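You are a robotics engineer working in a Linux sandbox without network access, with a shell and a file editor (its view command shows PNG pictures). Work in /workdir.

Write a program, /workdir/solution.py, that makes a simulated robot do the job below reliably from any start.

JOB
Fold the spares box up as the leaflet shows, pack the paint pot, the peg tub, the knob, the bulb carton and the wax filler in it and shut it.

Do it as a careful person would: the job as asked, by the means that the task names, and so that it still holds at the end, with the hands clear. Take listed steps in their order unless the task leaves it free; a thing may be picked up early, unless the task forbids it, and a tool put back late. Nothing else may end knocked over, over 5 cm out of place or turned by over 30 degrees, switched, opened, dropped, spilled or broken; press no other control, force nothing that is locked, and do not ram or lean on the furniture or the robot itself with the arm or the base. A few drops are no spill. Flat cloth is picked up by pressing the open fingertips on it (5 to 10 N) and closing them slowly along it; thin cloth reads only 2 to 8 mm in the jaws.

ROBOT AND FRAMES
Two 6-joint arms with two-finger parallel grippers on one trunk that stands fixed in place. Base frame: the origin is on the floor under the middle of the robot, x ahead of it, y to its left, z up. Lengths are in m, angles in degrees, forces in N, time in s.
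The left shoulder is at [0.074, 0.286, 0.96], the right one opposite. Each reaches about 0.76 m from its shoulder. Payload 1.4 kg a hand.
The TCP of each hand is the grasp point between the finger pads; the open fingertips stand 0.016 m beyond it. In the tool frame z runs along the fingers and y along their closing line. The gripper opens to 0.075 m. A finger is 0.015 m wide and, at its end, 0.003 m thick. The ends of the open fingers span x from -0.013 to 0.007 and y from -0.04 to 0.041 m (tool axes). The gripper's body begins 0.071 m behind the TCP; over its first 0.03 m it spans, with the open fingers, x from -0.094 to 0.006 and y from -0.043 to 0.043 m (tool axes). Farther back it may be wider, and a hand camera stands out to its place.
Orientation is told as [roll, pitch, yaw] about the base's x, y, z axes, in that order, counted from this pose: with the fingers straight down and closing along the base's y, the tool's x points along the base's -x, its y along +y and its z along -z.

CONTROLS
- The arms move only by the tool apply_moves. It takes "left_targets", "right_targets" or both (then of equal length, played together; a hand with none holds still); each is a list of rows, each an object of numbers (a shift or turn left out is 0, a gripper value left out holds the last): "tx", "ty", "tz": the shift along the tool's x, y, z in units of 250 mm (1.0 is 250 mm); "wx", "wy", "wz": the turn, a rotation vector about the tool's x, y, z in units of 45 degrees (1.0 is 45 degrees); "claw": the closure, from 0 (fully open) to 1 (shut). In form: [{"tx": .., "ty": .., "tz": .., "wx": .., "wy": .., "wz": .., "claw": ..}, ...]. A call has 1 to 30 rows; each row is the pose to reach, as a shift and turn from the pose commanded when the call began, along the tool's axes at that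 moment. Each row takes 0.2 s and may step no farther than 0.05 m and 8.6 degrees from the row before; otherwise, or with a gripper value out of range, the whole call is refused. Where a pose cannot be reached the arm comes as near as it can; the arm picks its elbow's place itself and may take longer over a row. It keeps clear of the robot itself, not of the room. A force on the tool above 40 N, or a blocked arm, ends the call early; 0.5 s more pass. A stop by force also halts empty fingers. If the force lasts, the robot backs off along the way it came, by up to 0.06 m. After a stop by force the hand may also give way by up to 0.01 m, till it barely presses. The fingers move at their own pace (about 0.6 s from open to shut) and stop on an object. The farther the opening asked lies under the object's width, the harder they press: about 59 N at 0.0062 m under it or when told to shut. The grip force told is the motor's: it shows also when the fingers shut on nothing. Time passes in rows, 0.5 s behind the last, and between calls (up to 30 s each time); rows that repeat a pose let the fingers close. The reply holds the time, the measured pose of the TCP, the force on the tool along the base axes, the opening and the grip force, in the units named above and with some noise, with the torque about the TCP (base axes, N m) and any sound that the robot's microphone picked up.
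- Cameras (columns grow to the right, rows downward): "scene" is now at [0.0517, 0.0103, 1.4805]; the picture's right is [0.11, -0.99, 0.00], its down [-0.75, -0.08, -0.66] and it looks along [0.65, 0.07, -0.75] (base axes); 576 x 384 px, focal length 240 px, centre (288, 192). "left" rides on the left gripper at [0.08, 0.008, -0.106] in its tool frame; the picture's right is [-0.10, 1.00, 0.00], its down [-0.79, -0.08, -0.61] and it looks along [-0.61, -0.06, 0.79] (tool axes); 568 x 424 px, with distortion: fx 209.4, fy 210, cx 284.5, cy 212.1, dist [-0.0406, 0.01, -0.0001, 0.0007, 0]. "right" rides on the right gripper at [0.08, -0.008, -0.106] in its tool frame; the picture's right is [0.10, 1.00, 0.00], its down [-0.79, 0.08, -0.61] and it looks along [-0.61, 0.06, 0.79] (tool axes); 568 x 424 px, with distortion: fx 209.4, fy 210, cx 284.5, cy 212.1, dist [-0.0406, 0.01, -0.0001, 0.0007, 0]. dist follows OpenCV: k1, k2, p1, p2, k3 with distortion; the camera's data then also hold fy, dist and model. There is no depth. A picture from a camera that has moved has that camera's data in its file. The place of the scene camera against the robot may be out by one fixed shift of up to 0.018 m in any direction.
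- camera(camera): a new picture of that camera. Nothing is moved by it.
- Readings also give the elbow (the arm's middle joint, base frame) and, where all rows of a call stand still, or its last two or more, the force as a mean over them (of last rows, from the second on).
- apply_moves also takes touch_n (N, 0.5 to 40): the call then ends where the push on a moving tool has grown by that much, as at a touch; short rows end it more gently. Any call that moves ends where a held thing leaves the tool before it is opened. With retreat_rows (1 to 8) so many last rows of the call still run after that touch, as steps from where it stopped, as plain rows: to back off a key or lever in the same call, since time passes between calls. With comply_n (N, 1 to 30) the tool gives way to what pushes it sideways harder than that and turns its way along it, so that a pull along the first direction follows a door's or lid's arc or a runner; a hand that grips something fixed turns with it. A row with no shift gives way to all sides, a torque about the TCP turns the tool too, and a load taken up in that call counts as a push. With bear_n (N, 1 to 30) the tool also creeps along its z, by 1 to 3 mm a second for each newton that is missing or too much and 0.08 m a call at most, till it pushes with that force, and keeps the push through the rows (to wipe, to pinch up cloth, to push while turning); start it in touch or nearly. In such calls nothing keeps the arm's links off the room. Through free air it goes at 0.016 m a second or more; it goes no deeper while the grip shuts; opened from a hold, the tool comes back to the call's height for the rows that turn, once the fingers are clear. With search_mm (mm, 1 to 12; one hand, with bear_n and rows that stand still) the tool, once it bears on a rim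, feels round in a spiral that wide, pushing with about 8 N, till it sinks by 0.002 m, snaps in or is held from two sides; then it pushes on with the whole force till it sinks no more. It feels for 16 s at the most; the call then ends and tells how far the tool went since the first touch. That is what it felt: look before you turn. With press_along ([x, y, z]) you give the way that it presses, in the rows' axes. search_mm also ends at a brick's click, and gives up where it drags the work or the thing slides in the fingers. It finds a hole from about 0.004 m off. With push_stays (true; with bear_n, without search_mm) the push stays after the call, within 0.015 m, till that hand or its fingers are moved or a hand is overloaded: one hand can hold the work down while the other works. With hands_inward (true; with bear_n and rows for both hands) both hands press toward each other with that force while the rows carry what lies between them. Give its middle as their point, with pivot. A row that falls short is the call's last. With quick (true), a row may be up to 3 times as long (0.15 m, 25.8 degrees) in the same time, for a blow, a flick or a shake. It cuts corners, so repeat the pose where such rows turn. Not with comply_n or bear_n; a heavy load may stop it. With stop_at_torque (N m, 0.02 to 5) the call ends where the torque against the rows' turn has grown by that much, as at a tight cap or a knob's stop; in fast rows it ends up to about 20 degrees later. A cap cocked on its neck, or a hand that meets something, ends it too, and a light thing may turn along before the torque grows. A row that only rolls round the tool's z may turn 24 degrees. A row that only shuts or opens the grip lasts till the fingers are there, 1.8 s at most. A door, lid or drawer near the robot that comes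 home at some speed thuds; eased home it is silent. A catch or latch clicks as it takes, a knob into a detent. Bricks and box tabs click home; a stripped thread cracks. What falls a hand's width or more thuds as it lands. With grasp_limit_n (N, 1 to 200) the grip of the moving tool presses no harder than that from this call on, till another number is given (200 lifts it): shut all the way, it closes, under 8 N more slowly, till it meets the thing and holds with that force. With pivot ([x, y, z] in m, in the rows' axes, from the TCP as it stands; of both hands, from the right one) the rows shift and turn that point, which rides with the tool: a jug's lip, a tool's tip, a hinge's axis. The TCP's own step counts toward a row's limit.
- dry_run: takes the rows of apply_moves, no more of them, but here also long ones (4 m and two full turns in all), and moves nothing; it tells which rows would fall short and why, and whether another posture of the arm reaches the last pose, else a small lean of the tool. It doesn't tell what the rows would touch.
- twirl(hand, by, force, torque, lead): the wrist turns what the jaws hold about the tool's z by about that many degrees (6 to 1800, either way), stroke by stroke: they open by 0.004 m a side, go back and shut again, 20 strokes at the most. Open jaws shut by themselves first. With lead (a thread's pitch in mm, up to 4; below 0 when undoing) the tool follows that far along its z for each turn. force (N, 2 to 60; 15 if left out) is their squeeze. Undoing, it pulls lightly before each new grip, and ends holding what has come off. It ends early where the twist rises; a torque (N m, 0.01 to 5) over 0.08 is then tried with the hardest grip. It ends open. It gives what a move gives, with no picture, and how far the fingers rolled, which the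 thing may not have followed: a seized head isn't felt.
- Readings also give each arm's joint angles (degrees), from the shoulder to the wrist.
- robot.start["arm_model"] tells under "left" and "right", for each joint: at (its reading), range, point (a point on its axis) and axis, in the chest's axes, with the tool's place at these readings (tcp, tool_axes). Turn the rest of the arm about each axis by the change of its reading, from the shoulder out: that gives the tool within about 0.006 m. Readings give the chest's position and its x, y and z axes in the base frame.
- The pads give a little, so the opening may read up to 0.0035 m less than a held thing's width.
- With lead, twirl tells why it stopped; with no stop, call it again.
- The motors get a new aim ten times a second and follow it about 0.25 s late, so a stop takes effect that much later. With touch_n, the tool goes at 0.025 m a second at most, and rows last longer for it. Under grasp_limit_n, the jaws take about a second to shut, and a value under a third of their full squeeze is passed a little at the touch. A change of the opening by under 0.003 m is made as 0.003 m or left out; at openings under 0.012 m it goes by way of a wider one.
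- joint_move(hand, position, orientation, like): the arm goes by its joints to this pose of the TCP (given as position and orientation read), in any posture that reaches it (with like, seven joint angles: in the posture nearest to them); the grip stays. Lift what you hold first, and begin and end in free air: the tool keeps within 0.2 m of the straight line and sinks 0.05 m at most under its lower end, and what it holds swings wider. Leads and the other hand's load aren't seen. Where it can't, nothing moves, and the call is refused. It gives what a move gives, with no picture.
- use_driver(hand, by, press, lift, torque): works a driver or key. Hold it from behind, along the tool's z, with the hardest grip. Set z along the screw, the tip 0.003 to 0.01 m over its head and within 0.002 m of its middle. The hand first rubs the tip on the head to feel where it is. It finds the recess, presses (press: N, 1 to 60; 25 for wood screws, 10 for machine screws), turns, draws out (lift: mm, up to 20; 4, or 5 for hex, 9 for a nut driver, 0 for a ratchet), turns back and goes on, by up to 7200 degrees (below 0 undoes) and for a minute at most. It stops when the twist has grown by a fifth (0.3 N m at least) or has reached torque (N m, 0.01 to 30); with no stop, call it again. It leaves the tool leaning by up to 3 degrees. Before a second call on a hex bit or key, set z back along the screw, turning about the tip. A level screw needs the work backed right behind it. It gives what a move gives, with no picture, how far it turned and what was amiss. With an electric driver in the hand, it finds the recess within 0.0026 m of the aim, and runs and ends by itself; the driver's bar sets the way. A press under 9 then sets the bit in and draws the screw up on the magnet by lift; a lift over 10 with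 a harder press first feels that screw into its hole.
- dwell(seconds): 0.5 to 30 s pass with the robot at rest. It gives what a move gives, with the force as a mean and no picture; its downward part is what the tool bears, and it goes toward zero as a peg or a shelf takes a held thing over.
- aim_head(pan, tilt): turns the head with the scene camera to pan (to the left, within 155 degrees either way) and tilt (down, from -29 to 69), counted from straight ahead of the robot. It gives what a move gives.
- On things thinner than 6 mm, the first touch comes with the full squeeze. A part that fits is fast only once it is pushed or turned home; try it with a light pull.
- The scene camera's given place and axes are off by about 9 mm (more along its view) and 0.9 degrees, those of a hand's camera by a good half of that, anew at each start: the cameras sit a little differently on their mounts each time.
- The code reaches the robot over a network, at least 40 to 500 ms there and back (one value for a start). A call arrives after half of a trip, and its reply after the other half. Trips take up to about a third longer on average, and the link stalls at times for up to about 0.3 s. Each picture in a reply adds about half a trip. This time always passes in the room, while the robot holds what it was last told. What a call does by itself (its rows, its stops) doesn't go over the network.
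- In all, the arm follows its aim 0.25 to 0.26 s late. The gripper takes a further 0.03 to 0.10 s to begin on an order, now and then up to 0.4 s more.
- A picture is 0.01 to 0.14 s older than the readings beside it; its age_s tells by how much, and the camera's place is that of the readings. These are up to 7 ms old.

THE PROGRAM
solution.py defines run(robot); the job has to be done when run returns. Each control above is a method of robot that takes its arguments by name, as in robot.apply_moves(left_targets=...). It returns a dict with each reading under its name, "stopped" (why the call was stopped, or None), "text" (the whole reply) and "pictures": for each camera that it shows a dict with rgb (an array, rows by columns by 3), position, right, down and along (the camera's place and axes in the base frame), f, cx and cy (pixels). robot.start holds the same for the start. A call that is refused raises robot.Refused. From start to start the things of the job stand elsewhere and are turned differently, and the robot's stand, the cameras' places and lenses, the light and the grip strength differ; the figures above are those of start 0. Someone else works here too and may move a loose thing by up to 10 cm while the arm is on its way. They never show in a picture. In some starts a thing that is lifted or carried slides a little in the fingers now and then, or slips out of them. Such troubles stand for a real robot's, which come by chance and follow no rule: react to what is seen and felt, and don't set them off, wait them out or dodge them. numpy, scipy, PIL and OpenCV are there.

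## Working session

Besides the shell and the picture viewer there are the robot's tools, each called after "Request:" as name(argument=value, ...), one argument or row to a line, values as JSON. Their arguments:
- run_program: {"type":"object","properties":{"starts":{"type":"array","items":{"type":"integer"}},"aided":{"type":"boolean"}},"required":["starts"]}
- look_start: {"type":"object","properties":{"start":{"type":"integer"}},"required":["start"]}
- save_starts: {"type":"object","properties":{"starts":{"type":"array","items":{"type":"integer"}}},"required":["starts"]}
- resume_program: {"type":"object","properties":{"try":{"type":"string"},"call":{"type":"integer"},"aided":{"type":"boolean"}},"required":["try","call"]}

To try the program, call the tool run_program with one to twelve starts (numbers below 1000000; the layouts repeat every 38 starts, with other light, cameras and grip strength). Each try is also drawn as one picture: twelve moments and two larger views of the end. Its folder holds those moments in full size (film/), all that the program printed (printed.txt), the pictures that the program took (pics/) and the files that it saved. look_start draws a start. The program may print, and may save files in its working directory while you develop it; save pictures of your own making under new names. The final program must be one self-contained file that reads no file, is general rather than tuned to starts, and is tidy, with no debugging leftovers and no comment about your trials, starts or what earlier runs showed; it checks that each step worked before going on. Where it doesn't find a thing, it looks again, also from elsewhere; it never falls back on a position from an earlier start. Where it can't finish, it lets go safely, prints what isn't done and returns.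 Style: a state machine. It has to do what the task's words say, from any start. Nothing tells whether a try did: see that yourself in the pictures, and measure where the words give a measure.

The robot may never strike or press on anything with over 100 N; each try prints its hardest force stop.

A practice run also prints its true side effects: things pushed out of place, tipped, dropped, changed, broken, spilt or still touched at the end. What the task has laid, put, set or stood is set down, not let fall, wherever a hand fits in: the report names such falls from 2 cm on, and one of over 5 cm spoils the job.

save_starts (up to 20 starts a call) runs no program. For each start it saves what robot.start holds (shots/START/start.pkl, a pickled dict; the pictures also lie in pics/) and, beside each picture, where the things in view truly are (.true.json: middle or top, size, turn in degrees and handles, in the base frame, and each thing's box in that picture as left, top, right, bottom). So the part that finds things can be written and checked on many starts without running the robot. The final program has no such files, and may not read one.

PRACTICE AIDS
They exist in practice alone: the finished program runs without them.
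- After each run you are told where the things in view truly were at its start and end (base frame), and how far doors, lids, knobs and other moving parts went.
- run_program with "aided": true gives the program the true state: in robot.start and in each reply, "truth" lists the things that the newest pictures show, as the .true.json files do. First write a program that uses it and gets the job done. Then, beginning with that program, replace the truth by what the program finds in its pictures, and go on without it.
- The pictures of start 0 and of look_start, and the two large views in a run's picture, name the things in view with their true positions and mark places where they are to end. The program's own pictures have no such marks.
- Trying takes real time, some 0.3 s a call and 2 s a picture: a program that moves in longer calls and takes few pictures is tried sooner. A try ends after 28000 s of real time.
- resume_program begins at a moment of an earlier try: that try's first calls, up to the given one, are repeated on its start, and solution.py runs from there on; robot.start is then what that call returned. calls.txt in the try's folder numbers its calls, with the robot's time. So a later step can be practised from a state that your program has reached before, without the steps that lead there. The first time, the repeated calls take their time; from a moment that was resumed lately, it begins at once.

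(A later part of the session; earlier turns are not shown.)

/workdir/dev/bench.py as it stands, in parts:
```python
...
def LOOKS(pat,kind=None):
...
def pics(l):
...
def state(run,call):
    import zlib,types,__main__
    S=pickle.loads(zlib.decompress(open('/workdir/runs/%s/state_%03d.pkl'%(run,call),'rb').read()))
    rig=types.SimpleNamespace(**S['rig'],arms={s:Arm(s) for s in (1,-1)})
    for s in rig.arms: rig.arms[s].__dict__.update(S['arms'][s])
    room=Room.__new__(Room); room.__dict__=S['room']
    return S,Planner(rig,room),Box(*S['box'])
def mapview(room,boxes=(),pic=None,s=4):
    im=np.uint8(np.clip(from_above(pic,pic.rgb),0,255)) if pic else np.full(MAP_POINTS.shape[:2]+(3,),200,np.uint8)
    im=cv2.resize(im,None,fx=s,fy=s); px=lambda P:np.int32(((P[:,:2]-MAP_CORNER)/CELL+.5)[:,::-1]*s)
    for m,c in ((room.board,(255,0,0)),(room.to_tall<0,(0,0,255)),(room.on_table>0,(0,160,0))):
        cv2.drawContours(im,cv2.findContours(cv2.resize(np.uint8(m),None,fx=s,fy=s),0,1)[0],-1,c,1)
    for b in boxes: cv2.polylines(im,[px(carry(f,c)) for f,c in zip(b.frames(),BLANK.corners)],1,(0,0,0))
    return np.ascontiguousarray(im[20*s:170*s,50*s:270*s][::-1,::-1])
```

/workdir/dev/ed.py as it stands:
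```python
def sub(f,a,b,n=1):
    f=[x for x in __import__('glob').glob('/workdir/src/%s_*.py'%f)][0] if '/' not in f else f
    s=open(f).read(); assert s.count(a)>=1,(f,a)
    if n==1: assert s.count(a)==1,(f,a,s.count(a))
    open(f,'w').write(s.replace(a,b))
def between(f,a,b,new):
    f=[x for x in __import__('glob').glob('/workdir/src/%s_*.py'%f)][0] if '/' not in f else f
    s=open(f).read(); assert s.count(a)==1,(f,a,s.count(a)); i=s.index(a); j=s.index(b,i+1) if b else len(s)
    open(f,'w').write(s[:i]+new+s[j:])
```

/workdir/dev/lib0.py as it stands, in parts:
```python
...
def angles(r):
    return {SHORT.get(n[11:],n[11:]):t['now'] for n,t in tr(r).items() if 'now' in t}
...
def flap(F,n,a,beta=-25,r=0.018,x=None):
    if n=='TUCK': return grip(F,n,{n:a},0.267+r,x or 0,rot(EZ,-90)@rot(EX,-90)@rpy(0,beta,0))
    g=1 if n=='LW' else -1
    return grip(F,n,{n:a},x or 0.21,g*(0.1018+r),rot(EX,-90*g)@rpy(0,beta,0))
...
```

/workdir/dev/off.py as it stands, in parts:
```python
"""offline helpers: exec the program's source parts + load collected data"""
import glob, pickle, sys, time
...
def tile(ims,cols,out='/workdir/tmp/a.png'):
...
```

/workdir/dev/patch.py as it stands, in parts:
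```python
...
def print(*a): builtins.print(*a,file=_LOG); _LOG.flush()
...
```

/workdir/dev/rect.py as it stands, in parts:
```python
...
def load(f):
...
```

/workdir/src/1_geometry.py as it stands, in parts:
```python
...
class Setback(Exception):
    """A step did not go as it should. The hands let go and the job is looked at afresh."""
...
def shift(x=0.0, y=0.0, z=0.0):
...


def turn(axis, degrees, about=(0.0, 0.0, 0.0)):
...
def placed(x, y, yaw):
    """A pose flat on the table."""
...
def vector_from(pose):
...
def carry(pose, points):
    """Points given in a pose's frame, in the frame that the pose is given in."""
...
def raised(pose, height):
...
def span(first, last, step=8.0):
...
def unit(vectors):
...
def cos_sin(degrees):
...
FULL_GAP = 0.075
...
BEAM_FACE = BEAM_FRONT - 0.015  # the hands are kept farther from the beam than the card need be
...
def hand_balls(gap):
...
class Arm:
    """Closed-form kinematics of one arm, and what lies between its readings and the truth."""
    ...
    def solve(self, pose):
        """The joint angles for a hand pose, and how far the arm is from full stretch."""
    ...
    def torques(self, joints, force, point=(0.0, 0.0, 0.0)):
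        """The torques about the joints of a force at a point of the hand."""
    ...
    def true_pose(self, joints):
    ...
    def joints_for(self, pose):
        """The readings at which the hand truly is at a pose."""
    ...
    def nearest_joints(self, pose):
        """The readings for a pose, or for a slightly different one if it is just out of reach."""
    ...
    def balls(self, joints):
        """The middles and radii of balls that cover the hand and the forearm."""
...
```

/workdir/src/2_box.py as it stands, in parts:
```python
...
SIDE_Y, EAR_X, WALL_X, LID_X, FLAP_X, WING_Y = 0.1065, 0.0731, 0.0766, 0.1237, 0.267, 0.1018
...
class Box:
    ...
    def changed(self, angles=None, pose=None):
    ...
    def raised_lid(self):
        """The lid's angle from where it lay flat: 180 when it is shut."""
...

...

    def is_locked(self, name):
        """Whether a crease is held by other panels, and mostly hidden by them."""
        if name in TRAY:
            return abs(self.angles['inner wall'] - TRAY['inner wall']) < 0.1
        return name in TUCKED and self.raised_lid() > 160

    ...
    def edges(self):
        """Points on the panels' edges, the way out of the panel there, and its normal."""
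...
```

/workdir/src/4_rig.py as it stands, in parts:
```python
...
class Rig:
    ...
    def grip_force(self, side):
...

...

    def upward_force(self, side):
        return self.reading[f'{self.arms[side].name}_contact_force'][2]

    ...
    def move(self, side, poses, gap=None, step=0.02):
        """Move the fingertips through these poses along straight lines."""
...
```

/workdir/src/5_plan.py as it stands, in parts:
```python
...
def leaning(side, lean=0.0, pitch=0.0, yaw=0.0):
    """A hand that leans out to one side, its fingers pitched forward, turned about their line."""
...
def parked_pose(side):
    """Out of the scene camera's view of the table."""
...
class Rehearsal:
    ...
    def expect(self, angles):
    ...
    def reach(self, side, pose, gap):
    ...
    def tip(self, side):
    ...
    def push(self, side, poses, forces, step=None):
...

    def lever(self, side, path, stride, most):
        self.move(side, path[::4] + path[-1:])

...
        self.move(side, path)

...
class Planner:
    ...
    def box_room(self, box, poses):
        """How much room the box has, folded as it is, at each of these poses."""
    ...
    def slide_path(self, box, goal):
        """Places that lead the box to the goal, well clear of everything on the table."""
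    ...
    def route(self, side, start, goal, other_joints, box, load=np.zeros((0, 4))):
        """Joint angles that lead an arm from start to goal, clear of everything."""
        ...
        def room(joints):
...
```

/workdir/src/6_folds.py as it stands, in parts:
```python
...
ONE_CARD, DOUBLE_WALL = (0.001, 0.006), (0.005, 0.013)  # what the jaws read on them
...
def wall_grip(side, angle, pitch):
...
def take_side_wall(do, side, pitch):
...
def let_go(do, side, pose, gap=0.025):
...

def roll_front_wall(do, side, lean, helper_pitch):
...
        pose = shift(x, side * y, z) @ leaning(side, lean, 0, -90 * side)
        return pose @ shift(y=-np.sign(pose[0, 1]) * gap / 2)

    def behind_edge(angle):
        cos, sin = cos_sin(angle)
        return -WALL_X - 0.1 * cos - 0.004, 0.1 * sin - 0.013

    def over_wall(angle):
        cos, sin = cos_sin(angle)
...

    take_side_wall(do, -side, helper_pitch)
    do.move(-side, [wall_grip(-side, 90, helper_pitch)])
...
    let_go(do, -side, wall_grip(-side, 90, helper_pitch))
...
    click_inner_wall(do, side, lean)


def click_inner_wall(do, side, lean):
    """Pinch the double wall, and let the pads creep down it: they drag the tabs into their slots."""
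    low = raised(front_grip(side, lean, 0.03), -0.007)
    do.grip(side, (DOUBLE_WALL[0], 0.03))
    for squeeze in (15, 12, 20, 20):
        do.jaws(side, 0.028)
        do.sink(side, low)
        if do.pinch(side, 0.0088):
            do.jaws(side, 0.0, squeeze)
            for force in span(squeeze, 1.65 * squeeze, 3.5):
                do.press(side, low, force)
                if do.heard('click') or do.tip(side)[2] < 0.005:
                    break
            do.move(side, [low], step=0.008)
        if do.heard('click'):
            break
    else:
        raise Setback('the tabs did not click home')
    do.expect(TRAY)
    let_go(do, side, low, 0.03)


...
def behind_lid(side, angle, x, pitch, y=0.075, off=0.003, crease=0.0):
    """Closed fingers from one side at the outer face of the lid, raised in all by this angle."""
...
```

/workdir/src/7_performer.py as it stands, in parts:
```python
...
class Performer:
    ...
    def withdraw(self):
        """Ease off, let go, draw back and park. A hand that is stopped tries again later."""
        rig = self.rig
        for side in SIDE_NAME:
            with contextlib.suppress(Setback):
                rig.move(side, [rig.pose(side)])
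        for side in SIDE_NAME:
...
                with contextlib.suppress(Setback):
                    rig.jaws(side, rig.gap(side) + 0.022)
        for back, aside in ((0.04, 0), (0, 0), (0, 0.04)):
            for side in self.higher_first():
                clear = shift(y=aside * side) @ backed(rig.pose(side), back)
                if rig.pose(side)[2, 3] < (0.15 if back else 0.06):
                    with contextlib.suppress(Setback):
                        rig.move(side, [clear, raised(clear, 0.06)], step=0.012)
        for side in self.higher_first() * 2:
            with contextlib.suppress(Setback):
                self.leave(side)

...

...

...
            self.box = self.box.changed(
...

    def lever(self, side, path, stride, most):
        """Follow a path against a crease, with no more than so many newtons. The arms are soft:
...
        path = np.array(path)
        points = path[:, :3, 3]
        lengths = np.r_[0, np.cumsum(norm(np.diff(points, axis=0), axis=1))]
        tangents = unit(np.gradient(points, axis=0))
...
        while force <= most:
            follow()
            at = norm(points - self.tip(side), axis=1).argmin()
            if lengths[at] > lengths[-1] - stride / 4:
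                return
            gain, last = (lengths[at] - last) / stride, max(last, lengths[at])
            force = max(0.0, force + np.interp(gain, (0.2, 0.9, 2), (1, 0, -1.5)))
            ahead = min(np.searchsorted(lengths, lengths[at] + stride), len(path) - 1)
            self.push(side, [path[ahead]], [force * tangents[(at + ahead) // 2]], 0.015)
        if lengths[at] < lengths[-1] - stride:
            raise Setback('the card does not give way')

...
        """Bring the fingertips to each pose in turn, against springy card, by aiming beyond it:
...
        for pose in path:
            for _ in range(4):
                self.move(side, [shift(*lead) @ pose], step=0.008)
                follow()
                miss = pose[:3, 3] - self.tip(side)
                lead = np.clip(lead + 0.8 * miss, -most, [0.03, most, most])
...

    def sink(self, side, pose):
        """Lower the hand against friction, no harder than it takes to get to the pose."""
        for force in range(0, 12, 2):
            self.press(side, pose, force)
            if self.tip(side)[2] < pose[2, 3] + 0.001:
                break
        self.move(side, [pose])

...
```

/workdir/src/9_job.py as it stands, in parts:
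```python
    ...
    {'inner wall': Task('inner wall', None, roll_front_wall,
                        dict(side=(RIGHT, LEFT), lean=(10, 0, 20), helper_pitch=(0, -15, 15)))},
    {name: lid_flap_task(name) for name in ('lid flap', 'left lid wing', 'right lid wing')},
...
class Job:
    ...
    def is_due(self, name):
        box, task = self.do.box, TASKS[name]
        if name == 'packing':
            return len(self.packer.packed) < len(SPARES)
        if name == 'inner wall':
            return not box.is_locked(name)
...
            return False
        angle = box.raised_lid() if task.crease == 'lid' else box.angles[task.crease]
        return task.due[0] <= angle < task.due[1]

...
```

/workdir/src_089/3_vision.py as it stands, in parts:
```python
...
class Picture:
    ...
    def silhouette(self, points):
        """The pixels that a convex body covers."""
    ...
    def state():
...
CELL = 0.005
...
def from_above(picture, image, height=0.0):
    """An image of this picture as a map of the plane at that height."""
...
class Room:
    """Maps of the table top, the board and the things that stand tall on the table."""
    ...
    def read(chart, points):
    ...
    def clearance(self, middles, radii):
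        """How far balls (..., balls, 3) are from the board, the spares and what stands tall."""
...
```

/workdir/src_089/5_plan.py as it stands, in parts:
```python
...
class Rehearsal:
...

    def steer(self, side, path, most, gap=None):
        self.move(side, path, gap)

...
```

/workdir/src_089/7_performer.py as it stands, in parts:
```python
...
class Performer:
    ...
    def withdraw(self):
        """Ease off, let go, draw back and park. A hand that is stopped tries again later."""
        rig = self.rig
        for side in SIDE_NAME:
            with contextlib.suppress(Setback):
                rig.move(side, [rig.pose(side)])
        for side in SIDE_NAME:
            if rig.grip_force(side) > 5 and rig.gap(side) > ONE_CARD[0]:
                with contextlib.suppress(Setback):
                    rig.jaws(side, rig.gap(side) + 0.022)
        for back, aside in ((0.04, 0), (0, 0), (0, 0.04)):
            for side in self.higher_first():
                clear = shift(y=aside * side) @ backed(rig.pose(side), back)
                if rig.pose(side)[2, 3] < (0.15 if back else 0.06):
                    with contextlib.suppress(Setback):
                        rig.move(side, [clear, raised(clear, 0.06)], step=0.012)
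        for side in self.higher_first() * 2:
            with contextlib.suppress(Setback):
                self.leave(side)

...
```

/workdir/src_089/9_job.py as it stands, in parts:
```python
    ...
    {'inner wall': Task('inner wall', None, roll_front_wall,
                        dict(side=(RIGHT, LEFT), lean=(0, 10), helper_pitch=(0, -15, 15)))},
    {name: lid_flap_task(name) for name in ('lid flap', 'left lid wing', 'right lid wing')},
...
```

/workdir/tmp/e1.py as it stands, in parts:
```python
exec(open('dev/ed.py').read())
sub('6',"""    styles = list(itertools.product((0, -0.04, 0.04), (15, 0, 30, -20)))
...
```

```bash
cd /workdir && diff -rq src src_089
python3 - <<'E'
exec(open('dev/ed.py').read())
between('6','def roll_front_wall(','def click_inner_wall(','''def roll_front_wall(do, side, lean, helper_pitch):
    """Push the front flap up and over the ears with the back of a finger, then pinch it home. The
    push never points outward: that would open the wall and work an ear in under the flap."""
    def inner_tip(x, z, gap, y=0.06):
        pose = shift(x, side * y, z) @ leaning(side, lean, 0, -90 * side)
        return pose @ shift(y=-np.sign(pose[0, 1]) * gap / 2)

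    def behind_edge(angle):
        cos, sin = cos_sin(angle)
        return -WALL_X - 0.1 * cos - 0.004, 0.1 * sin - 0.013

    def over_wall(angle):
        cos, sin = cos_sin(angle)
        radius = np.interp(angle, (-15, 45), (0.018 if creased else 0.036, 0.036))
        return -0.0735 + radius * sin, 0.05 + radius * cos

    take_side_wall(do, -side, helper_pitch)
    do.move(-side, [wall_grip(-side, 90, helper_pitch)])
    slope = do.box.raised_front()
    creased = slope > 85
    path = ([(-0.135, 0.03), (-0.081, 0.03), (-0.081, 0.055)] if creased else
            [behind_edge(angle) for angle in span(np.clip(slope, 30, 60), 90, 12)])
    x, z = path[0]
    do.reach(side, inner_tip(x - 0.018, z + 0.05 + 0.03 * creased, 0), 0.0)
    do.move(side, [inner_tip(*at, 0) for at in [(x - 0.018, z)] + path], step=0.012)
    do.move(side, [inner_tip(*over_wall(0), 0.05)], 0.05, step=0.008)
    path = [over_wall(angle) for angle in span(-15, 90, 3)]
    path += [(path[-1][0], z) for z in span(0.048, 0.026, 0.002)]
    do.lever(side, [inner_tip(*at, 0.05) for at in path], 0.01, 20)
    do.expect({'front wall': 90, 'wall top': 80, 'inner wall': 45})
    let_go(do, -side, wall_grip(-side, 90, helper_pitch))
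    for x, z, gap, y in ((-0.05, 0.02, 0.04, 0.05), (-0.052, 0.01, 0.036, 0.04), (-0.056, -0.003, 0.029, 0.03),
                         (-0.06, -0.008, 0.022, 0.03), (-0.062, 0.017, 0.02, 0.03)):
        do.move(side, [inner_tip(x, z, gap, y)], gap, step=0.012)
    click_inner_wall(do, side, lean)


''')
sub('2','''    def is_locked(self, name):''','''    def raised_front(self):
        """The same for the far end of the front wall's flap."""
        return sum(self.angles[name] for name in ('front wall', 'wall top', 'inner wall'))

    def is_locked(self, name):''')
between('7','    def lever(self','    def sink(self','''    def follower(self, side):
        """The box gives with the hand that holds or backs it. Returns a function that notes this."""
        rest, held = self.box.pose, self.rig.pose(side)

        def follow():
            now = self.rig.pose(side)
            turned = np.degrees(vector_from(now @ inv(held))[5]) * self.rig.grips(side)
            self.box = self.box.changed(
                pose=shift(*(now - held)[:2, 3]) @ turn(Z, turned, held[:3, 3]) @ rest)
        return follow

    def lever(self, side, path, stride, most):
        """Follow a path against a crease, with no more than so many newtons. The arms are soft:
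        the hand is led on from where it has got to."""
        path = np.array(path)
        points = path[:, :3, 3]
        lengths = np.r_[0, np.cumsum(norm(np.diff(points, axis=0), axis=1))]
        tangents = unit(np.gradient(points, axis=0))
        follow, force, last = self.follower(-side), 0.0, -stride
        while force <= most:
            follow()
            at = norm(points - self.tip(side), axis=1).argmin()
            if lengths[at] > lengths[-1] - stride / 4:
                return
            gain, last = (lengths[at] - last) / stride, max(last, lengths[at])
            force = max(0.0, force + np.interp(gain, (0.2, 0.9, 2), (1, 0, -1.5)))
            ahead = min(np.searchsorted(lengths, lengths[at] + stride), len(path) - 1)
            self.push(side, [path[ahead]], [force * tangents[(at + ahead) // 2]], 0.015)
        if lengths[at] < lengths[-1] - stride:
            raise Setback('the card does not give way')

    def steer(self, side, path, most):
        """Bring the fingertips to each pose in turn, against springy card, by aiming beyond it:
        by so much at the most, or more towards the lid."""
        follow, lead = self.follower(-side), np.zeros(3)
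        for pose in path:
            for _ in range(4):
                self.move(side, [shift(*lead) @ pose], step=0.008)
                follow()
                miss = pose[:3, 3] - self.tip(side)
                lead = np.clip(lead + 0.8 * miss, -most, [0.03, most, most])
                if norm(miss) < 0.002:
                    break

''')
sub('7','''            if rig.grip_force(side) > 5 and rig.gap(side) > ONE_CARD[0]:''','''            if rig.grips(side):''')
sub('4','''    def upward_force(self''','''    def grips(self, side):
        """Whether the jaws are shut on something."""
        return self.grip_force(side) > 3 and self.gap(side) > 0.001

    def upward_force(self''')
sub('5','''    def steer(self, side, path, most, gap=None):
        self.move(side, path, gap)''','''    def steer(self, side, path, most):
        self.move(side, path)''')
sub('9','''        angle = box.raised_lid() if''','''        if name.endswith('front ear') and box.raised_front() > 25:
            return False
        angle = box.raised_lid() if''')
sub('9',"lean=(0, 10), helper_pitch=(0, -15, 15)","lean=(10, 0, 20), helper_pitch=(0, -15, 15)")
E
python3 tmp/a3.py 089_start43:606-612 089_start62:618-622 089_start64:142-145 089_start64:168-171; grep -n -B3 -A1 "force on the tool passed" runs/089_start68/log.txt runs/089_start45/log.txt | cut -c1-200 | head -30; sed -n '/^ *612 /p;/^ *622 /p' runs/089_start43/calls.txt | cut -c1-200 | head
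```

```text
Files src/1_geometry.py and src_089/1_geometry.py differ
Files src/5_plan.py and src_089/5_plan.py differ
089_start43: 606L 191,117,12 F-1,2,2 | 607R -70,-37,25 F0,0,-1 | 608R -73,-36,73 F0,0,1 | 609R -458,-250,316 F0,0,0 | 610L 196,96,28 F0,0,-3 | 612L 195,97,27 F-0,0,0 | 
089_start62: 619R 275,-309,70 F-0,0,-0 | 620R 274,-308,28 F0,1,-2 | 621R 272,-308,25 F0,0,-1 | 622R 270,-309,74 F-0,-0,0 | 
089_start64: 143L 1,154,25 F-1,1,0 | 144L -3,157,12 F3,-5,-8 | 145L -1,154,14 F0,-0,-0 | 
089_start64: 169L -1,156,24 F1,-2,-2 | 170L -5,157,12 F5,-7,-9 | 171L -4,155,14 F0,-0,-0 | 
runs/089_start68/log.txt-41-  choose 1 room -16 (0.406 0.127 26) 20 0 15 0
runs/089_start68/log.txt-42-  choose -1 room 8 (0.348 0.227 26) 38 -0.04 15 0.035
runs/089_start68/log.txt-43-== right side #494 t=1121 (0.344 0.226 25.6) 38 -0.04 15 0.035
runs/089_start68/log.txt:44:  #507 apply_moves stopped in row 7 (right hand): the force on the tool passed its limit at 40 N (the readings are from after the stop); the commanded pose is now the measu
runs/089_start68/log.txt:45:Setback: a move was stopped: stopped in row 7 (right hand): the force on the tool passed its limit at 40 N (the readings are from after the stop); the commanded pose is now
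runs/089_start68/log.txt-46-== recover #507 t=1171
--
runs/089_start45/log.txt-65-  choose room 27 (0.345 -0.045 24) 1 20 20 0.04
runs/089_start45/log.txt-66- inspect #630 (0.348 -0.045 24.3) err -4 0 -0.5  TK=67(-5) 
runs/089_start45/log.txt-67-== back wall #630 t=1318 (0.344 -0.044 23.9) 1 20 20 0.04
runs/089_start45/log.txt:68:  #631 apply_moves stopped in row 13 (left hand): the force on the tool passed its limit at 40 N (the readings are from after the stop); the commanded pose is now the measu
runs/089_start45/log.txt:69:Setback: the left arm was stopped: stopped in row 13 (left hand): the force on the tool passed its limit at 40 N (the readings are from after the stop); the commanded pose 
runs/089_start45/log.txt-70-== recover #631 t=1322
612 1335.0 s apply_moves
622 1357.5 s camera
```

```bash
cd /workdir && cat > tmp/a7.py <<'E'
import sys,pickle,glob,zlib
exec(open('dev/off.py').read())
for run,lo,hi in [(a.split(':')[0],*map(int,a.split(':')[1].split('-'))) for a in sys.argv[1:]]:
    d=glob.glob('runs/'+run)[0]; M=pickle.load(open(d+'/moves.pkl','rb'))
    f=max((int(f.split('_')[-1][:-4]),f) for f in glob.glob(d+'/state_*.pkl') if int(f.split('_')[-1][:-4])<=lo)[1]
    S=pickle.loads(zlib.decompress(open(f,'rb').read())); arms={s:Arm(s) for s in (1,-1)}; print(run)
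    for s in arms: arms[s].__dict__.update(S['arms'][s])
    for n,side,cmd,rd,F,T in M:
        if lo<=n<=hi:
            a=arms[side]; q=a.solve(rd)[0]; P=a.true_pose(q); J=np.stack([a.torques(q,e) for e in np.eye(3)],1)
            print(' ',n,'LR'[side<0],np.int32(P[:3,3]*1e3),'q',np.int32(q),'dq',(a.solve(cmd)[0]-q).round(1),'F',np.int32(F))
E
python3 tmp/a7.py 089_start45:629-633 089_start64:565-572 089_start68:503-508 089_start40:724-731; grep -c . runs/089_start45/printed.txt; grep -n "40 N" runs/089_start45/log.txt | cut -c1-120
```

```text
089_start45
  629 L [276 453 314] q [-35 -20 104  61  89   0] dq [-0.2 -0.1 -0.1  0.1  0.3  0.4] F [0 0 0]
  631 L [465 203 151] q [ -1   8 132  -8  64  43] dq [ 0.  0.  0. -0.  0.  0.] F [0 0 0]
  632 L [465 204 151] q [ -2   8 132  -8  64  43] dq [ 0.1 -0.1  0.  -0.   0.1  0.1] F [1 0 0]
  633 R [ 276 -452  313] q [-33 -23 106  60  92  -5] dq [-0.1  0.  -0.1  0.1  0.3  0.4] F [-1  0  0]
089_start64
  565 L [517  43  85] q [29 69 24 73 91 27] dq [ 0.2  0.2  2.7  5.2 -0.1  0.2] F [-4  2  0]
  568 L [514  49  65] q [29 71 25 73 92 28] dq [ 0.2 -1.9 -0.8  0.3 -0.5 -0.1] F [-7  4 -2]
  569 R [ 274 -454  310] q [-36 -19 105  62  89  -3] dq [ 0.   0.  -0.2  0.1  0.2  0.1] F [0 0 0]
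  570 L [520  47  70] q [29 70 27 71 92 28] dq [0. 0. 0. 0. 0. 0.] F [-2  0 -1]
  571 L [273 456 329] q [-36 -24 101  64  90  -2] dq [ 0.8 -2.2  5.  -3.7  0.6  1. ] F [1 0 0]
  572 L [356 302 278] q [ -4  -3  94  74  69 -62] dq [ 0.3 -0.5  2.6 -2.9 -0.5 -0.1] F [0 0 1]
089_start68
  503 L [327 357   2] q [-14  15 144   1  92  22] dq [ 1.   0.4  0.1 -1.  -4.3  1.6] F [-2  5  4]
  504 L [328 354   3] q [-13  15 143   1  91  22] dq [ 1.3  0.5  0.1 -1.9 -6.7  1.9] F [-3  5  5]
  505 L [328 353   3] q [-13  15 143   1  91  22] dq [ 1.7  0.5  0.  -2.5 -9.4  2.7] F [-4  6  8]
  506 L [336 343  52] q [ -7   3 142  10  97  27] dq [ 1.8 -0.8 -0.8 -3.1 -7.7  2.9] F [-1  7  0]
  507 L [344 328  86] q [ -1  -2 139  18 104  34] dq [ 0.  0.  0. -0.  0.  0.] F [-3  1  0]
  508 L [344 328  86] q [ -1  -2 139  18 103  34] dq [ 0.1  0.1 -0.1  0.1  0.3  0.1] F [0 0 0]
089_start40
  724 R [431 173  28] q [ 63  72  43  36 134  39] dq [ 0.1  0.1  0.3 -0.   0.1 -0.1] F [ 0 -1  0]
  725 R [431 172  26] q [ 63  72  43  35 134  39] dq [0.2 0.1 0.  0.2 0.2 0.1] F [-1 -3  1]
  726 R [432 170  91] q [ 63  69  34  48 134  39] dq [ 0.3 -0.9  0.5 -0.1  0.2  0.1] F [-3 -5 -1]
  727 L [356 317 272] q [-10  -5  97  72  68 -56] dq [-0. -0.  0. -0.  0.  0.] F [0 0 0]
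  728 L [356 317 272] q [-10  -5  97  72  68 -56] dq [ 0. -0.  0.  0.  0.  0.] F [0 0 0]
  729 R [433 171  95] q [ 63  69  34  48 134  39] dq [ 0.2  0.3 -0.6  0.7  0.1  0.2] F [1 6 0]
  730 R [432 172  94] q [ 63  69  33  48 134  39] dq [-0. -0.  0. -0.  0. -0.] F [0 1 0]
  731 L [277 452 312] q [-39 -24 106  60  87   0] dq [-0.5 -0.6  0.  -0.1  0.3  0.3] F [0 0 0]
0
68:  #631 apply_moves stopped in row 13 (left hand): the force on the tool passed its limit at 40 N (the readings are fr
69:Setback: the left arm was stopped: stopped in row 13 (left hand): the force on the tool passed its limit at 40 N (the
```

```bash
cd /workdir && sed -n '48,72p' runs/089_start64/log.txt | cut -c1-170; dev/pic 089_start64 566-567 -c 2 -s 0.9; cp tmp/a.png tmp/b.png; dev/pic 089_start45 629-641 scene -c 2 -s 0.9; python3 -c "
import cv2,numpy as np
a,b=cv2.imread('/workdir/tmp/a.png'),cv2.imread('/workdir/tmp/b.png'); w=max(a.shape[1],b.shape[1]); p=lambda x:np.pad(x,((0,0),(0,w-x.shape[1]),(0,0))); cv2.imwrite('/workdir/tmp/a.png',np.vstack([p(b),p(a)]))"
```

```text
 inspect #471 (0.431 0.131 24.4) err -3 -0 -0.2  LS=89 LFE=90 FW=90 WT=80 IW=99 RS=89 RFE=90 
  choose lid flap room 24 (0.345 0.031 48) 38 1 ('front', 0)
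 inspect #488 (0.347 0.032 48.0) err -2 -2 -0.1   
== lid flap #488 t=1125 (0.345 0.030 47.9) 38 1 ('front', 0)
 inspect #518 (0.355 0.035 48.3) err -3 -1 0.2  TK=70 
  choose left lid wing room 28 (0.475 0.165 0) 30 0 ('front', 20)
 inspect #534 (0.477 0.168 0.2) err -1 1 0.1   
== left lid wing #534 t=1228 (0.476 0.168 0.3) 30 0 ('front', 20)
 inspect #564 (0.477 0.166 -0.8) err -1 -0 0.1  LW=52 
  choose right lid wing room 28 (0.307 0.203 -32) 30 0 ('side', 5)
 look #567 (0.477 0.166 -0.6) err -1 -0 -0.0   the box is not where it was
Setback: the box is not where it was.
== recover #567 t=1301
  #570 apply_moves stopped in row 6 (left hand): the force on the tool passed its limit at 40 N (the readings are from after the stop); the commanded pose is now the meas
 inspect #578 (0.477 0.166 -0.8) err -1 -1 0.0   
  choose right lid wing room 28 (0.307 0.203 -32) 30 0 ('side', 5)
 inspect #594 (0.316 0.252 0.0) err -3 -1 -0.3   
  choose right lid wing room 28 (0.307 0.223 -32) 30 0 ('side', 5)
 inspect #610 (0.309 0.231 -31.7) err -4 -3 0.0   
== right lid wing #610 t=1408 (0.305 0.228 -31.6) 30 0 ('side', 5)
 inspect #640 (0.317 0.243 -31.7) err -3 -4 -0.3  RW=53 
== left lid wing further #640 t=1467 (0.314 0.239 -31.9) 1 20
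 inspect #657 (0.322 0.242 -31.3) err -4 -2 -0.2  LW=87 
== right lid wing further #657 t=1509 (0.317 0.240 -31.5) 1 30
 inspect #674 (0.321 0.244 -30.9) err -3 -3 0.1   
```

View /workdir/tmp/a.png

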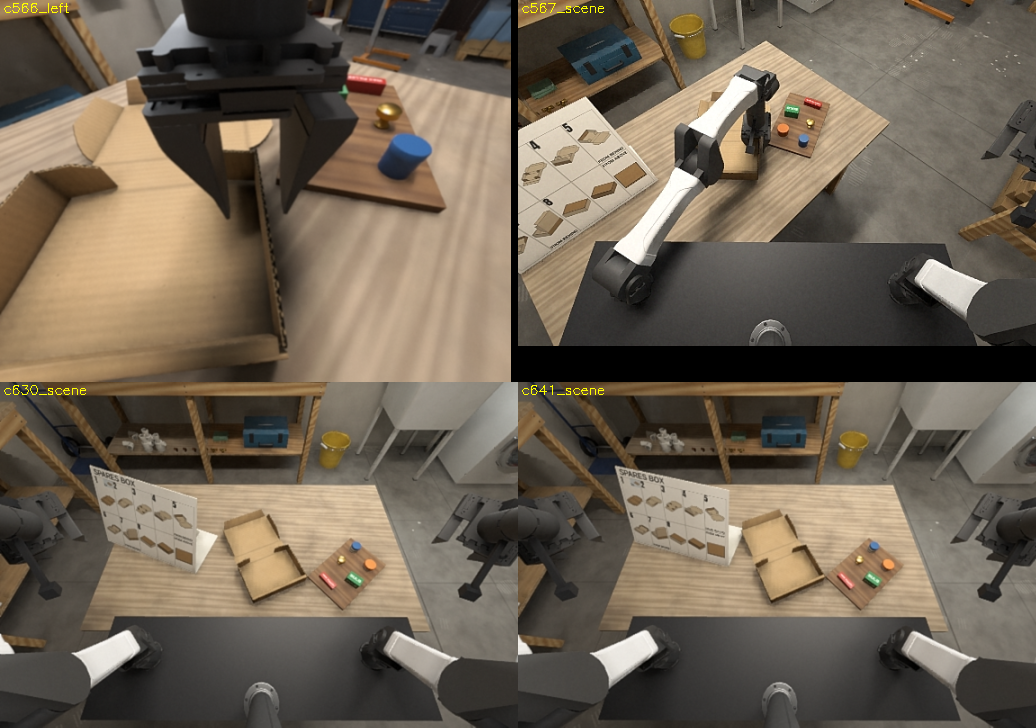

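```bash
cd /workdir && sed -n '/^class Room/,$p' src/3_vision.py; cat > tmp/b7.py <<'E'
exec(open('dev/bench.py').read())
S,pl,box=state('089_start45',630); a=pl.arms[1]
M=pickle.load(open('runs/089_start45/moves.pkl','rb')); m=[m for m in M if m[0]==629][0]; q0=a.solve(m[3])[0]; qr=pl.arms[-1].joints_for(parked_pose(-1))
goal=box.pose@raised(behind_lid(1,0,0.165,20,y=0.15),0.07); route=pl.route(1,q0,a.nearest_joints(goal),qr,box); print(np.int32(route),np.int32(goal[:3,3]*1e3))
J=np.vstack([np.linspace(u,v,8) for u,v in zip([q0]+route,route)]); hand=hand_balls(FULL_GAP); mid=carry(a.true_pose(J),hand[:,:3])
print(np.int32(pl.room.clearance(mid,hand[:,3])*1e3)); print(np.int32(a.true_pose(J)[:,:3,3]*1e3).tolist())
l=[l for l in LOOKS('089_start45','inspect') if l['name'].endswith('#630')][0]; P=pics(l); p=[p for p in P if p.side is None][0]
q=a.solve([m for m in M if m[0]==631][0][3])[0]; b,r=a.balls(q); print(np.int32(b*1e3).tolist(),np.int32([pl.room.clearance(x[None],y[None])*1e3 for x,y in zip(b,r)]))
im=mapview(pl.room,[box],p,3); cv2.imwrite('tmp/a.png',im[:,:,::-1])
import json
for t in json.load(open(glob.glob('shots/7/pics/*scene.true.json')[0])):
    if 'leaf' in str(t): print(t)
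E
python3 tmp/b7.py
```

```text
class Room:
    """Maps of the table top, the board and the things that stand tall on the table."""

    def __init__(self, picture, blank):
        cardness = (from_above(picture, picture.warmth) - picture.colours[0]) / CARD_WARMTH + 1
        light = from_above(picture, picture.light) - picture.colours[1]
        card = distance_to(blank.clearance(MAP_POINTS[:, :, None], np.zeros(1)) < 0.002) < 0.012
        in_view = picture.shows(picture.project(MAP_POINTS)) & (MAP_POINTS[..., 0] > 0.22)
        wood = (abs(cardness) < 0.55) & (light > -0.55)
        free = largest_part(opened((wood | card) & in_view, 5))
        top = hull_of(opened(free & wood, 5) | in_box(blank, MAP_POINTS))
        white = (cardness < -0.6) & (light > -0.15) & (distance_to(top) < 0.15)
        count, labels = cv2.connectedComponents(opened(top & ~free, 5).astype(np.uint8))
        brown = np.bincount(labels.ravel(), ((cardness > 0.3) * 1.0 - white).ravel(), count)
        self.board = hull_of(labels == 1 + brown[1:].argmax()) if count > 1 else labels > 0
        tall = opened((top & ~free | white) & in_view & (distance_to(self.board) > 0.03), 7)
        first_row = in_view.any(1).argmax()
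        top[:first_row] = top[first_row + 1]
        self.to_board, self.to_tall = distance_to(self.board), distance_to(tall)
        self.on_table = -distance_to(top)
        self.spares = {}  # the poses of those that are not in the box

    @staticmethod
    def read(chart, points):
        cells = np.int32((points[..., :2] - MAP_CORNER) / CELL + 0.5)
        return chart[np.clip(cells[..., 0], 0, chart.shape[0] - 1),
                     np.clip(cells[..., 1], 0, chart.shape[1] - 1)]

    def clearance(self, middles, radii):
        """How far balls (..., balls, 3) are from the board, the spares and what stands tall."""
        board = np.maximum(self.read(self.to_board, middles), middles[..., 2] - BOARD_HEIGHT)
        apart = (np.minimum(board, self.read(self.to_tall, middles)) - radii).min(-1)
        for name, pose in self.spares.items():
            apart = np.minimum(apart, SPARES[name].clearance(pose, middles, radii))
        return apart


[[  2  12 137 -13  61  48]
 [  2  22 140 -27  61  49]] [434 159  67]
[175 132  93  60  43  37  39  49  49  49  49  49  49  49  49  49]
[[276, 453, 314], [331, 434, 284], [379, 404, 254], [416, 363, 223], [440, 316, 192], [452, 264, 163], [450, 211, 137], [434, 160, 113], [434, 160, 113], [435, 160, 106], [435, 160, 100], [436, 160, 93], [435, 160, 86], [435, 159, 80], [435, 159, 73], [434, 159, 67]]
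[[454, 216, 166], [414, 251, 242], [402, 279, 211], [446, 282, 258], [435, 310, 226], [396, 297, 260], [365, 316, 287], [352, 235, 220], [322, 205, 204], [117, 302, 481], [211, 305, 454], [265, 307, 395], [319, 309, 330]] [ 37  64  69  29  39  72  99 146 161 327 252 202 142]
```

View /workdir/tmp/a.png

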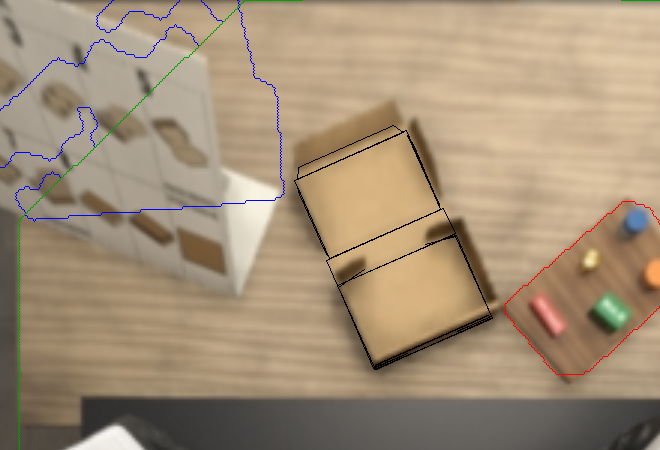

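```bash
cd /workdir && cat > tmp/b8.py <<'E'
exec(open('dev/bench.py').read())
def one(d):
    Ls=LOOKS(d,'inspect'); S,pl,box=state(d,int(sorted(glob.glob('runs/'+d+'/state_0*.pkl'))[0][-7:-4])); room=pl.room; out=d+': '; last=None
    T=(room.to_tall<0); Bd=room.board
    for l in Ls:
        l['pics']=[p for p in l['pics'] if p['side'] is None][-1:]; p=pics(l)[0]; im=from_above(p,p.light)
        if last is not None:
            hid=from_above(p,np.float32(p.silhouette(l['true'].edges()[0])|p.silhouette(lb.edges()[0])))>0; ch=(abs(im-last)>.25)&~hid
            a,b=(ch&T).sum()/T.sum(),(ch&Bd).sum()/Bd.sum()
            if a>.02 or b>.12: out+='%s T%.2f B%.2f; '%(l['name'].split('#')[1],a,b)
        last=im; lb=l['true']
    return out
if __name__=='__main__':
    from multiprocessing import Pool
    with Pool(2) as p: print('\n'.join(p.map(one,[d[5:] for d in sorted(glob.glob('runs/089_*')+glob.glob('runs/083_*'))])))
E
OMP_NUM_THREADS=1 python3 tmp/b8.py
```

```text
083_start12: 
083_start19: 
083_start20: 602 T0.00 B0.14; 
083_start30: 
083_start31: 
083_start36: 
089_start40: 
089_start41: 110 T0.04 B0.00; 
089_start43: 1063 T0.00 B0.35; 
089_start45: 488 T0.39 B0.00; 518 T0.24 B0.00; 597 T0.23 B0.00; 641 T0.22 B0.00; 678 T0.36 B0.00; 930 T0.27 B0.00; 
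089_start50: 
089_start53: 84 T0.35 B0.00; 
089_start61: 500 T0.12 B0.00; 
089_start62: 
089_start64: 726 T0.18 B0.00; 1034 T0.06 B0.00; 
089_start68: 670 T0.03 B0.00; 
089_start71: 
089_start74: 84 T0.22 B0.00; 121 T0.09 B0.00; 
```

```bash
cd /workdir && cat > tmp/b9.py <<'E'
exec(open('dev/bench.py').read())
ims=[]
for d,n in [a.split(':') for a in sys.argv[1:]]:
    Ls=LOOKS(d,'inspect'); k=[l['name'].split('#')[1] for l in Ls].index(n); S,pl,box=state(d,int(sorted(glob.glob('runs/'+d+'/state_0*.pkl'))[0][-7:-4]))
    V=[]
    for l in Ls[k-1:k+1]:
        l['pics']=[p for p in l['pics'] if p['side'] is None][-1:]; V.append(mapview(pl.room,[],pics(l)[0],2))
    lo=int(Ls[k-1]['name'].split('#')[1]); im=V[1].copy(); im[...,0]=V[0][...,0]
    for m in pickle.load(open('runs/'+d+'/moves.pkl','rb')):
        if lo<=m[0]<=int(n) and m[1]==1:
            b,r=pl.arms[1].balls(pl.arms[1].solve(m[3])[0]); c=pl.room.clearance(b[:9],r[:9])
            if c<.06:
                for x,y in zip(b[:9],r[:9]): cv2.circle(im,(int((269.5-(x[1]+.7)/CELL)*2),int((169.5-x[0]/CELL)*2)),int(y/CELL*2),(0,0,0),1)
    cv2.putText(im,d[9:]+'#'+n,(300,20),0,.6,(255,255,0),2); ims.append(im)
tile(ims,3)
E
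python3 tmp/b9.py 089_start45:488 089_start45:518 089_start53:84 089_start74:84 089_start61:500 089_start64:726; grep -B4 "inspect #488" runs/089_start45/log.txt | cut -c1-150;  for a in 53:84 74:84 61:500 64:726; do grep -B2 "inspect #${a#*:} " runs/089_start${a%:*}/log.txt | cut -c1-150; done
```

```text
== right lid wing #441 t=927 (0.512 -0.028 -32.2) 30 0 ('front', 0)
 look #449 (0.514 -0.027 -31.9) err -5 1 -0.0   
 inspect #471 (0.528 -0.023 -30.8) err -2 -3 -0.4  RW=53 
  choose lid flap room 28 (0.382 -0.083 88) 30 1 ('side', 5)
 inspect #488 (0.390 -0.086 87.6) err -3 -1 -0.4   
 inspect #47 (0.386 0.171 55.8) err 1 -0 0.1   
  choose 1 room 28 (0.401 0.050 8) 20 0 15 0
 inspect #84 (0.479 0.057 32.7) err 1 -1 -0.0   
 inspect #47 (0.387 0.119 49.1) err 0 -1 0.1   
  choose 1 room 28 (0.475 0.184 32) 20 0 30 -0.045
 inspect #84 (0.428 0.160 48.9) err 2 0 0.1   
  choose 1 room 28 (0.448 0.031 -4) 20 0 40 0
== left side #454 t=701 (0.444 0.042 -0.8) 20 0 30 0
 inspect #500 (0.452 0.043 -1.4) err -2 3 0.2  LS=80 
== back wall #690 t=1592 (0.460 0.171 -0.2) 1 30 20 0.04
  #716 apply_moves  the left forearm leant on something, up to 9 N
 inspect #726 (0.469 0.175 -1.4) err -2 -0 0.0  LBE=85 BW=40 
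```

View /workdir/tmp/a.png

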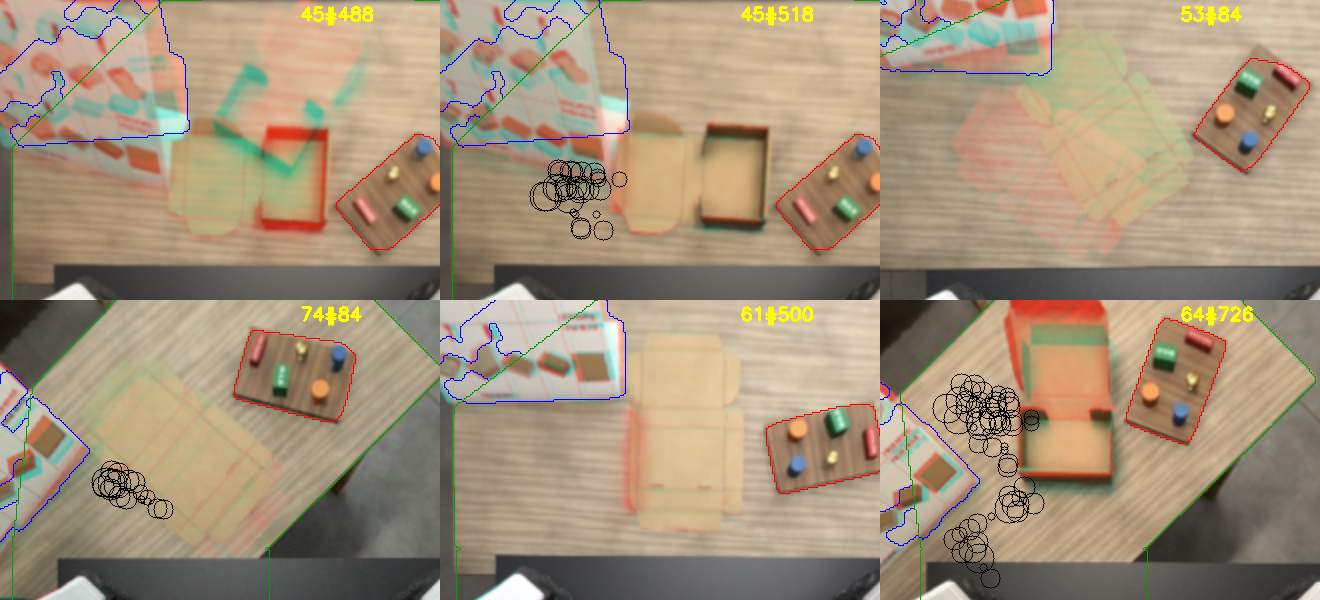

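```bash
cd /workdir
cat > tmp/b10.py <<'E'
exec(open('dev/bench.py').read())
ims=[]
for d,n,goal in (('089_start45',471,(.382,-.083,88)),('089_start53',47,(.401,.05,8)),('089_start74',47,(.475,.184,32))):
    S,pl,box=state(d,n); path=pl.slide_path(box,np.array(goal)); print(d,np.int32(path[::2]*[1e3,1e3,1]).tolist())
    pts=carry(placed(*path.T),box.changed(pose=np.eye(4)).edges()[0]); print(' tall',np.int32(Room.read(pl.room.to_tall,pts).min(1)*1e3),'\n room',np.int32(pl.box_room(box,placed(*path.T))*1e3))
    l=[l for l in LOOKS(d,'inspect') if l['name'].endswith('#%d'%n)][0]; l['pics']=[p for p in l['pics'] if p['side'] is None][-1:]
    ims.append(mapview(pl.room,[box.changed(pose=placed(*p)) for p in path[::4]],pics(l)[0],3)[:,:440])
tile(ims,3)
E
python3 tmp/b10.py; python3 tmp/a7.py 089_start53:50-76 | cut -c1-40 | tr '\n' ' '
```

```text
089_start45 [[526, -26, -31], [508, -59, -11], [491, -93, 8], [474, -126, 28], [456, -160, 48], [438, -140, 58], [419, -121, 68], [400, -102, 78], [382, -83, 88]]
 tall [ 68  94 124 122 102  82  67  62  52  30  12   8   7   2 -11  -2  18] 
 room [ 97  97 107  96  80  72  65  60  36  33  18  17  12   3  -6   3  29]
089_start53 [[387, 170, 55], [385, 130, 53], [384, 91, 51], [383, 51, 49], [382, 12, 48], [386, 21, 38], [391, 31, 28], [396, 40, 18], [401, 50, 8]]
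 tall [19 18 17 18 17 17 15 25 40 41 39 33 26 18 11 17 36] 
 room [33 27 26 27 26 27 23 38 44 50 49 48 44 27 23 26 56]
089_start74 [[387, 118, 49], [390, 125, 44], [393, 132, 40], [397, 139, 36], [400, 146, 32], [419, 155, 32], [437, 165, 32], [456, 174, 32], [475, 184, 32]]
 tall [33 28 27 27 29 33 40 46 52 54 52 54 55 60 62 57 54] 
 room [52 42 41 44 48 51 56 53 53 44 44 39 42 33 33 29 27]
089_start53   51 R [489  82  54] q [ 35  73  26  60    54 L [286 262  15] q [-20  28 138  21    55 L [284 262   4] q [-20  30 139  18    56 L [289 258   4] q [-18  31 137  19    57 R [488  85  17] q [ 36  74  35  51    58 R [486  82   5] q [ 36  75  35  51    59 R [484  84   5] q [ 36  73  39  48    60 L [306 254   8] q [-17  31 136  16    60 R [477  92   6] q [ 37  73  39  47    61 L [303 249   6] q [-16  32 136  17    61 R [465  77   6] q [ 37  62  61  33    62 L [288 230   5] q [-13  33 136  19    62 R [446  55   5] q [ 36  55  76  24    63 L [279 220   5] q [-10  33 136  20    63 R [426  37   6] q [ 36  49  89  17    64 L [272 209   5] q [ -7  33 135  21    64 R [408  18   5] q [ 36  43  99  10    65 L [264 198   5] q [ -4  34 135  22    65 R [389  -1   6] q [ 36  38 109   5    66 L [260 188   4] q [  0  35 133  23    66 R [371 -15   8] q [ 35  34 117   0    67 L [262 172   5] q [  2  35 132  23    67 R [352 -27   7] q [ 36  30 125  -7    68 L [263 156   7] q [  6  35 131  22    68 R [328 -39   8] q [ 36  27 133 -12    69 L [270 159   5] q [  6  38 125  29    69 R [331 -41   8] q [ 36  27 133 -11    70 L [276 163   3] q [  6  41 120  34    70 R [334 -41   8] q [ 35  27 131  -9    71 L [294 165   3] q [  6  45 113  40    71 R [341 -44   9] q [ 34  28 129  -7    72 L [313 164   4] q [  6  48 106  44    72 R [351 -48   9] q [ 33  29 128  -6    73 L [345 161   5] q [ 6 50 98 47 61 4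   73 R [367 -46   9] q [ 32  30 125  -6    74 L [366 160   7] q [ 6 54 90 51 61 4   74 R [387 -47   7] q [ 32  32 123  -7    75 L [382 158   6] q [ 7 58 82 57 61 4   75 R [396 -45   8] q [ 31  33 121  -7    76 L [396 160   5] q [ 7 63 73 63 62 3   76 R [403 -44   8] q [ 31  34 119  -5  
```

View /workdir/tmp/a.png

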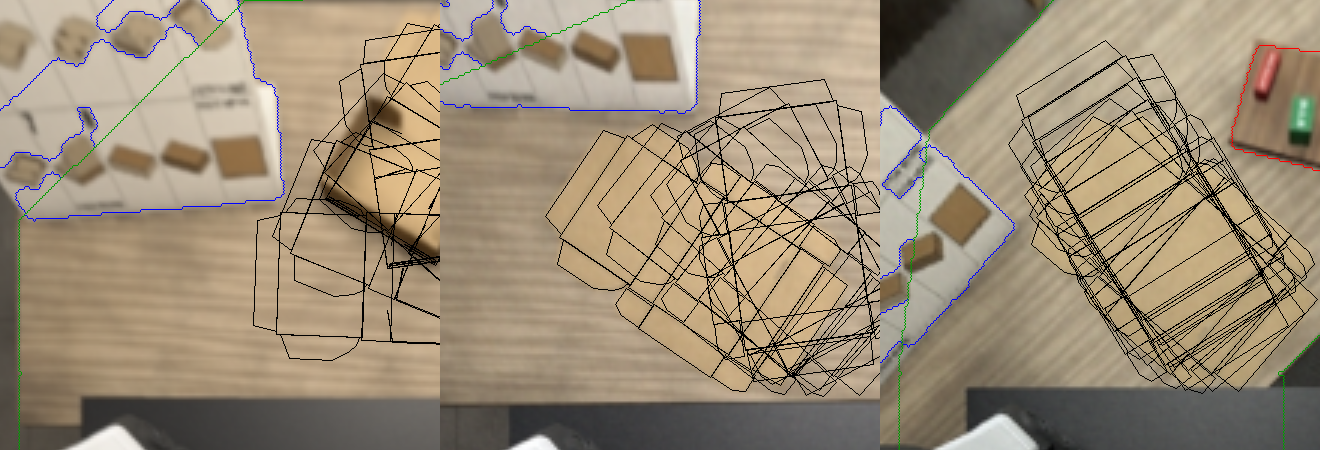

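```bash
cd /workdir && python3 - <<'E'
import json,glob
n=0
for k in range(38):
    for f in glob.glob('shots/%d/pics/*.true.json'%k):
        J=json.load(open(f)); J=J if isinstance(J,list) else J.get('things',J)
        for t in J:
            if 'leaf' in str(t) and n<5: print(k,{a:b for a,b in t.items() if a!='box'}); n+=1
E
grep -h -i "leaflet" runs/0[5-8]*/printed.txt runs/055*/log.txt 2>/dev/null | head -3 | cut -c1-300; python3 - <<'E'
import pickle,glob
seen=set()
for d in sorted(glob.glob('/workdir/runs/05[5-8]_*')):
    try: D=pickle.load(open(d+'/data.pkl','rb'))
    except Exception: continue
    for o in D:
        for t in o.get('truth') or []:
            if 'leaf' in t['name'] and d not in seen:
                seen.add(d)
                if len(seen)<7: print(d[-11:],{k:v for k,v in t.items() if k in('centre','size','yaw','tilt','top')})
print(len(seen))
E
```

```text
/055_start8 {'centre': [0.633, 0.539, 0.873], 'size': [0.42, 0.193, 0.265], 'yaw': -86.0, 'tilt': 0}
056_start11 {'centre': [0.623, 0.538, 0.873], 'size': [0.42, 0.193, 0.265], 'yaw': -96.0, 'tilt': 0}
056_start13 {'centre': [0.635, 0.443, 0.873], 'size': [0.42, 0.193, 0.265], 'yaw': -88.0, 'tilt': 0}
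/056_start5 {'centre': [0.35, 0.608, 0.873], 'size': [0.42, 0.193, 0.265], 'yaw': -56.0, 'tilt': 0}
/056_start6 {'centre': [0.647, 0.386, 0.873], 'size': [0.42, 0.193, 0.265], 'yaw': -97.0, 'tilt': 0}
/056_start7 {'centre': [0.588, 0.396, 0.873], 'size': [0.42, 0.193, 0.265], 'yaw': -85.0, 'tilt': 0}
13
```

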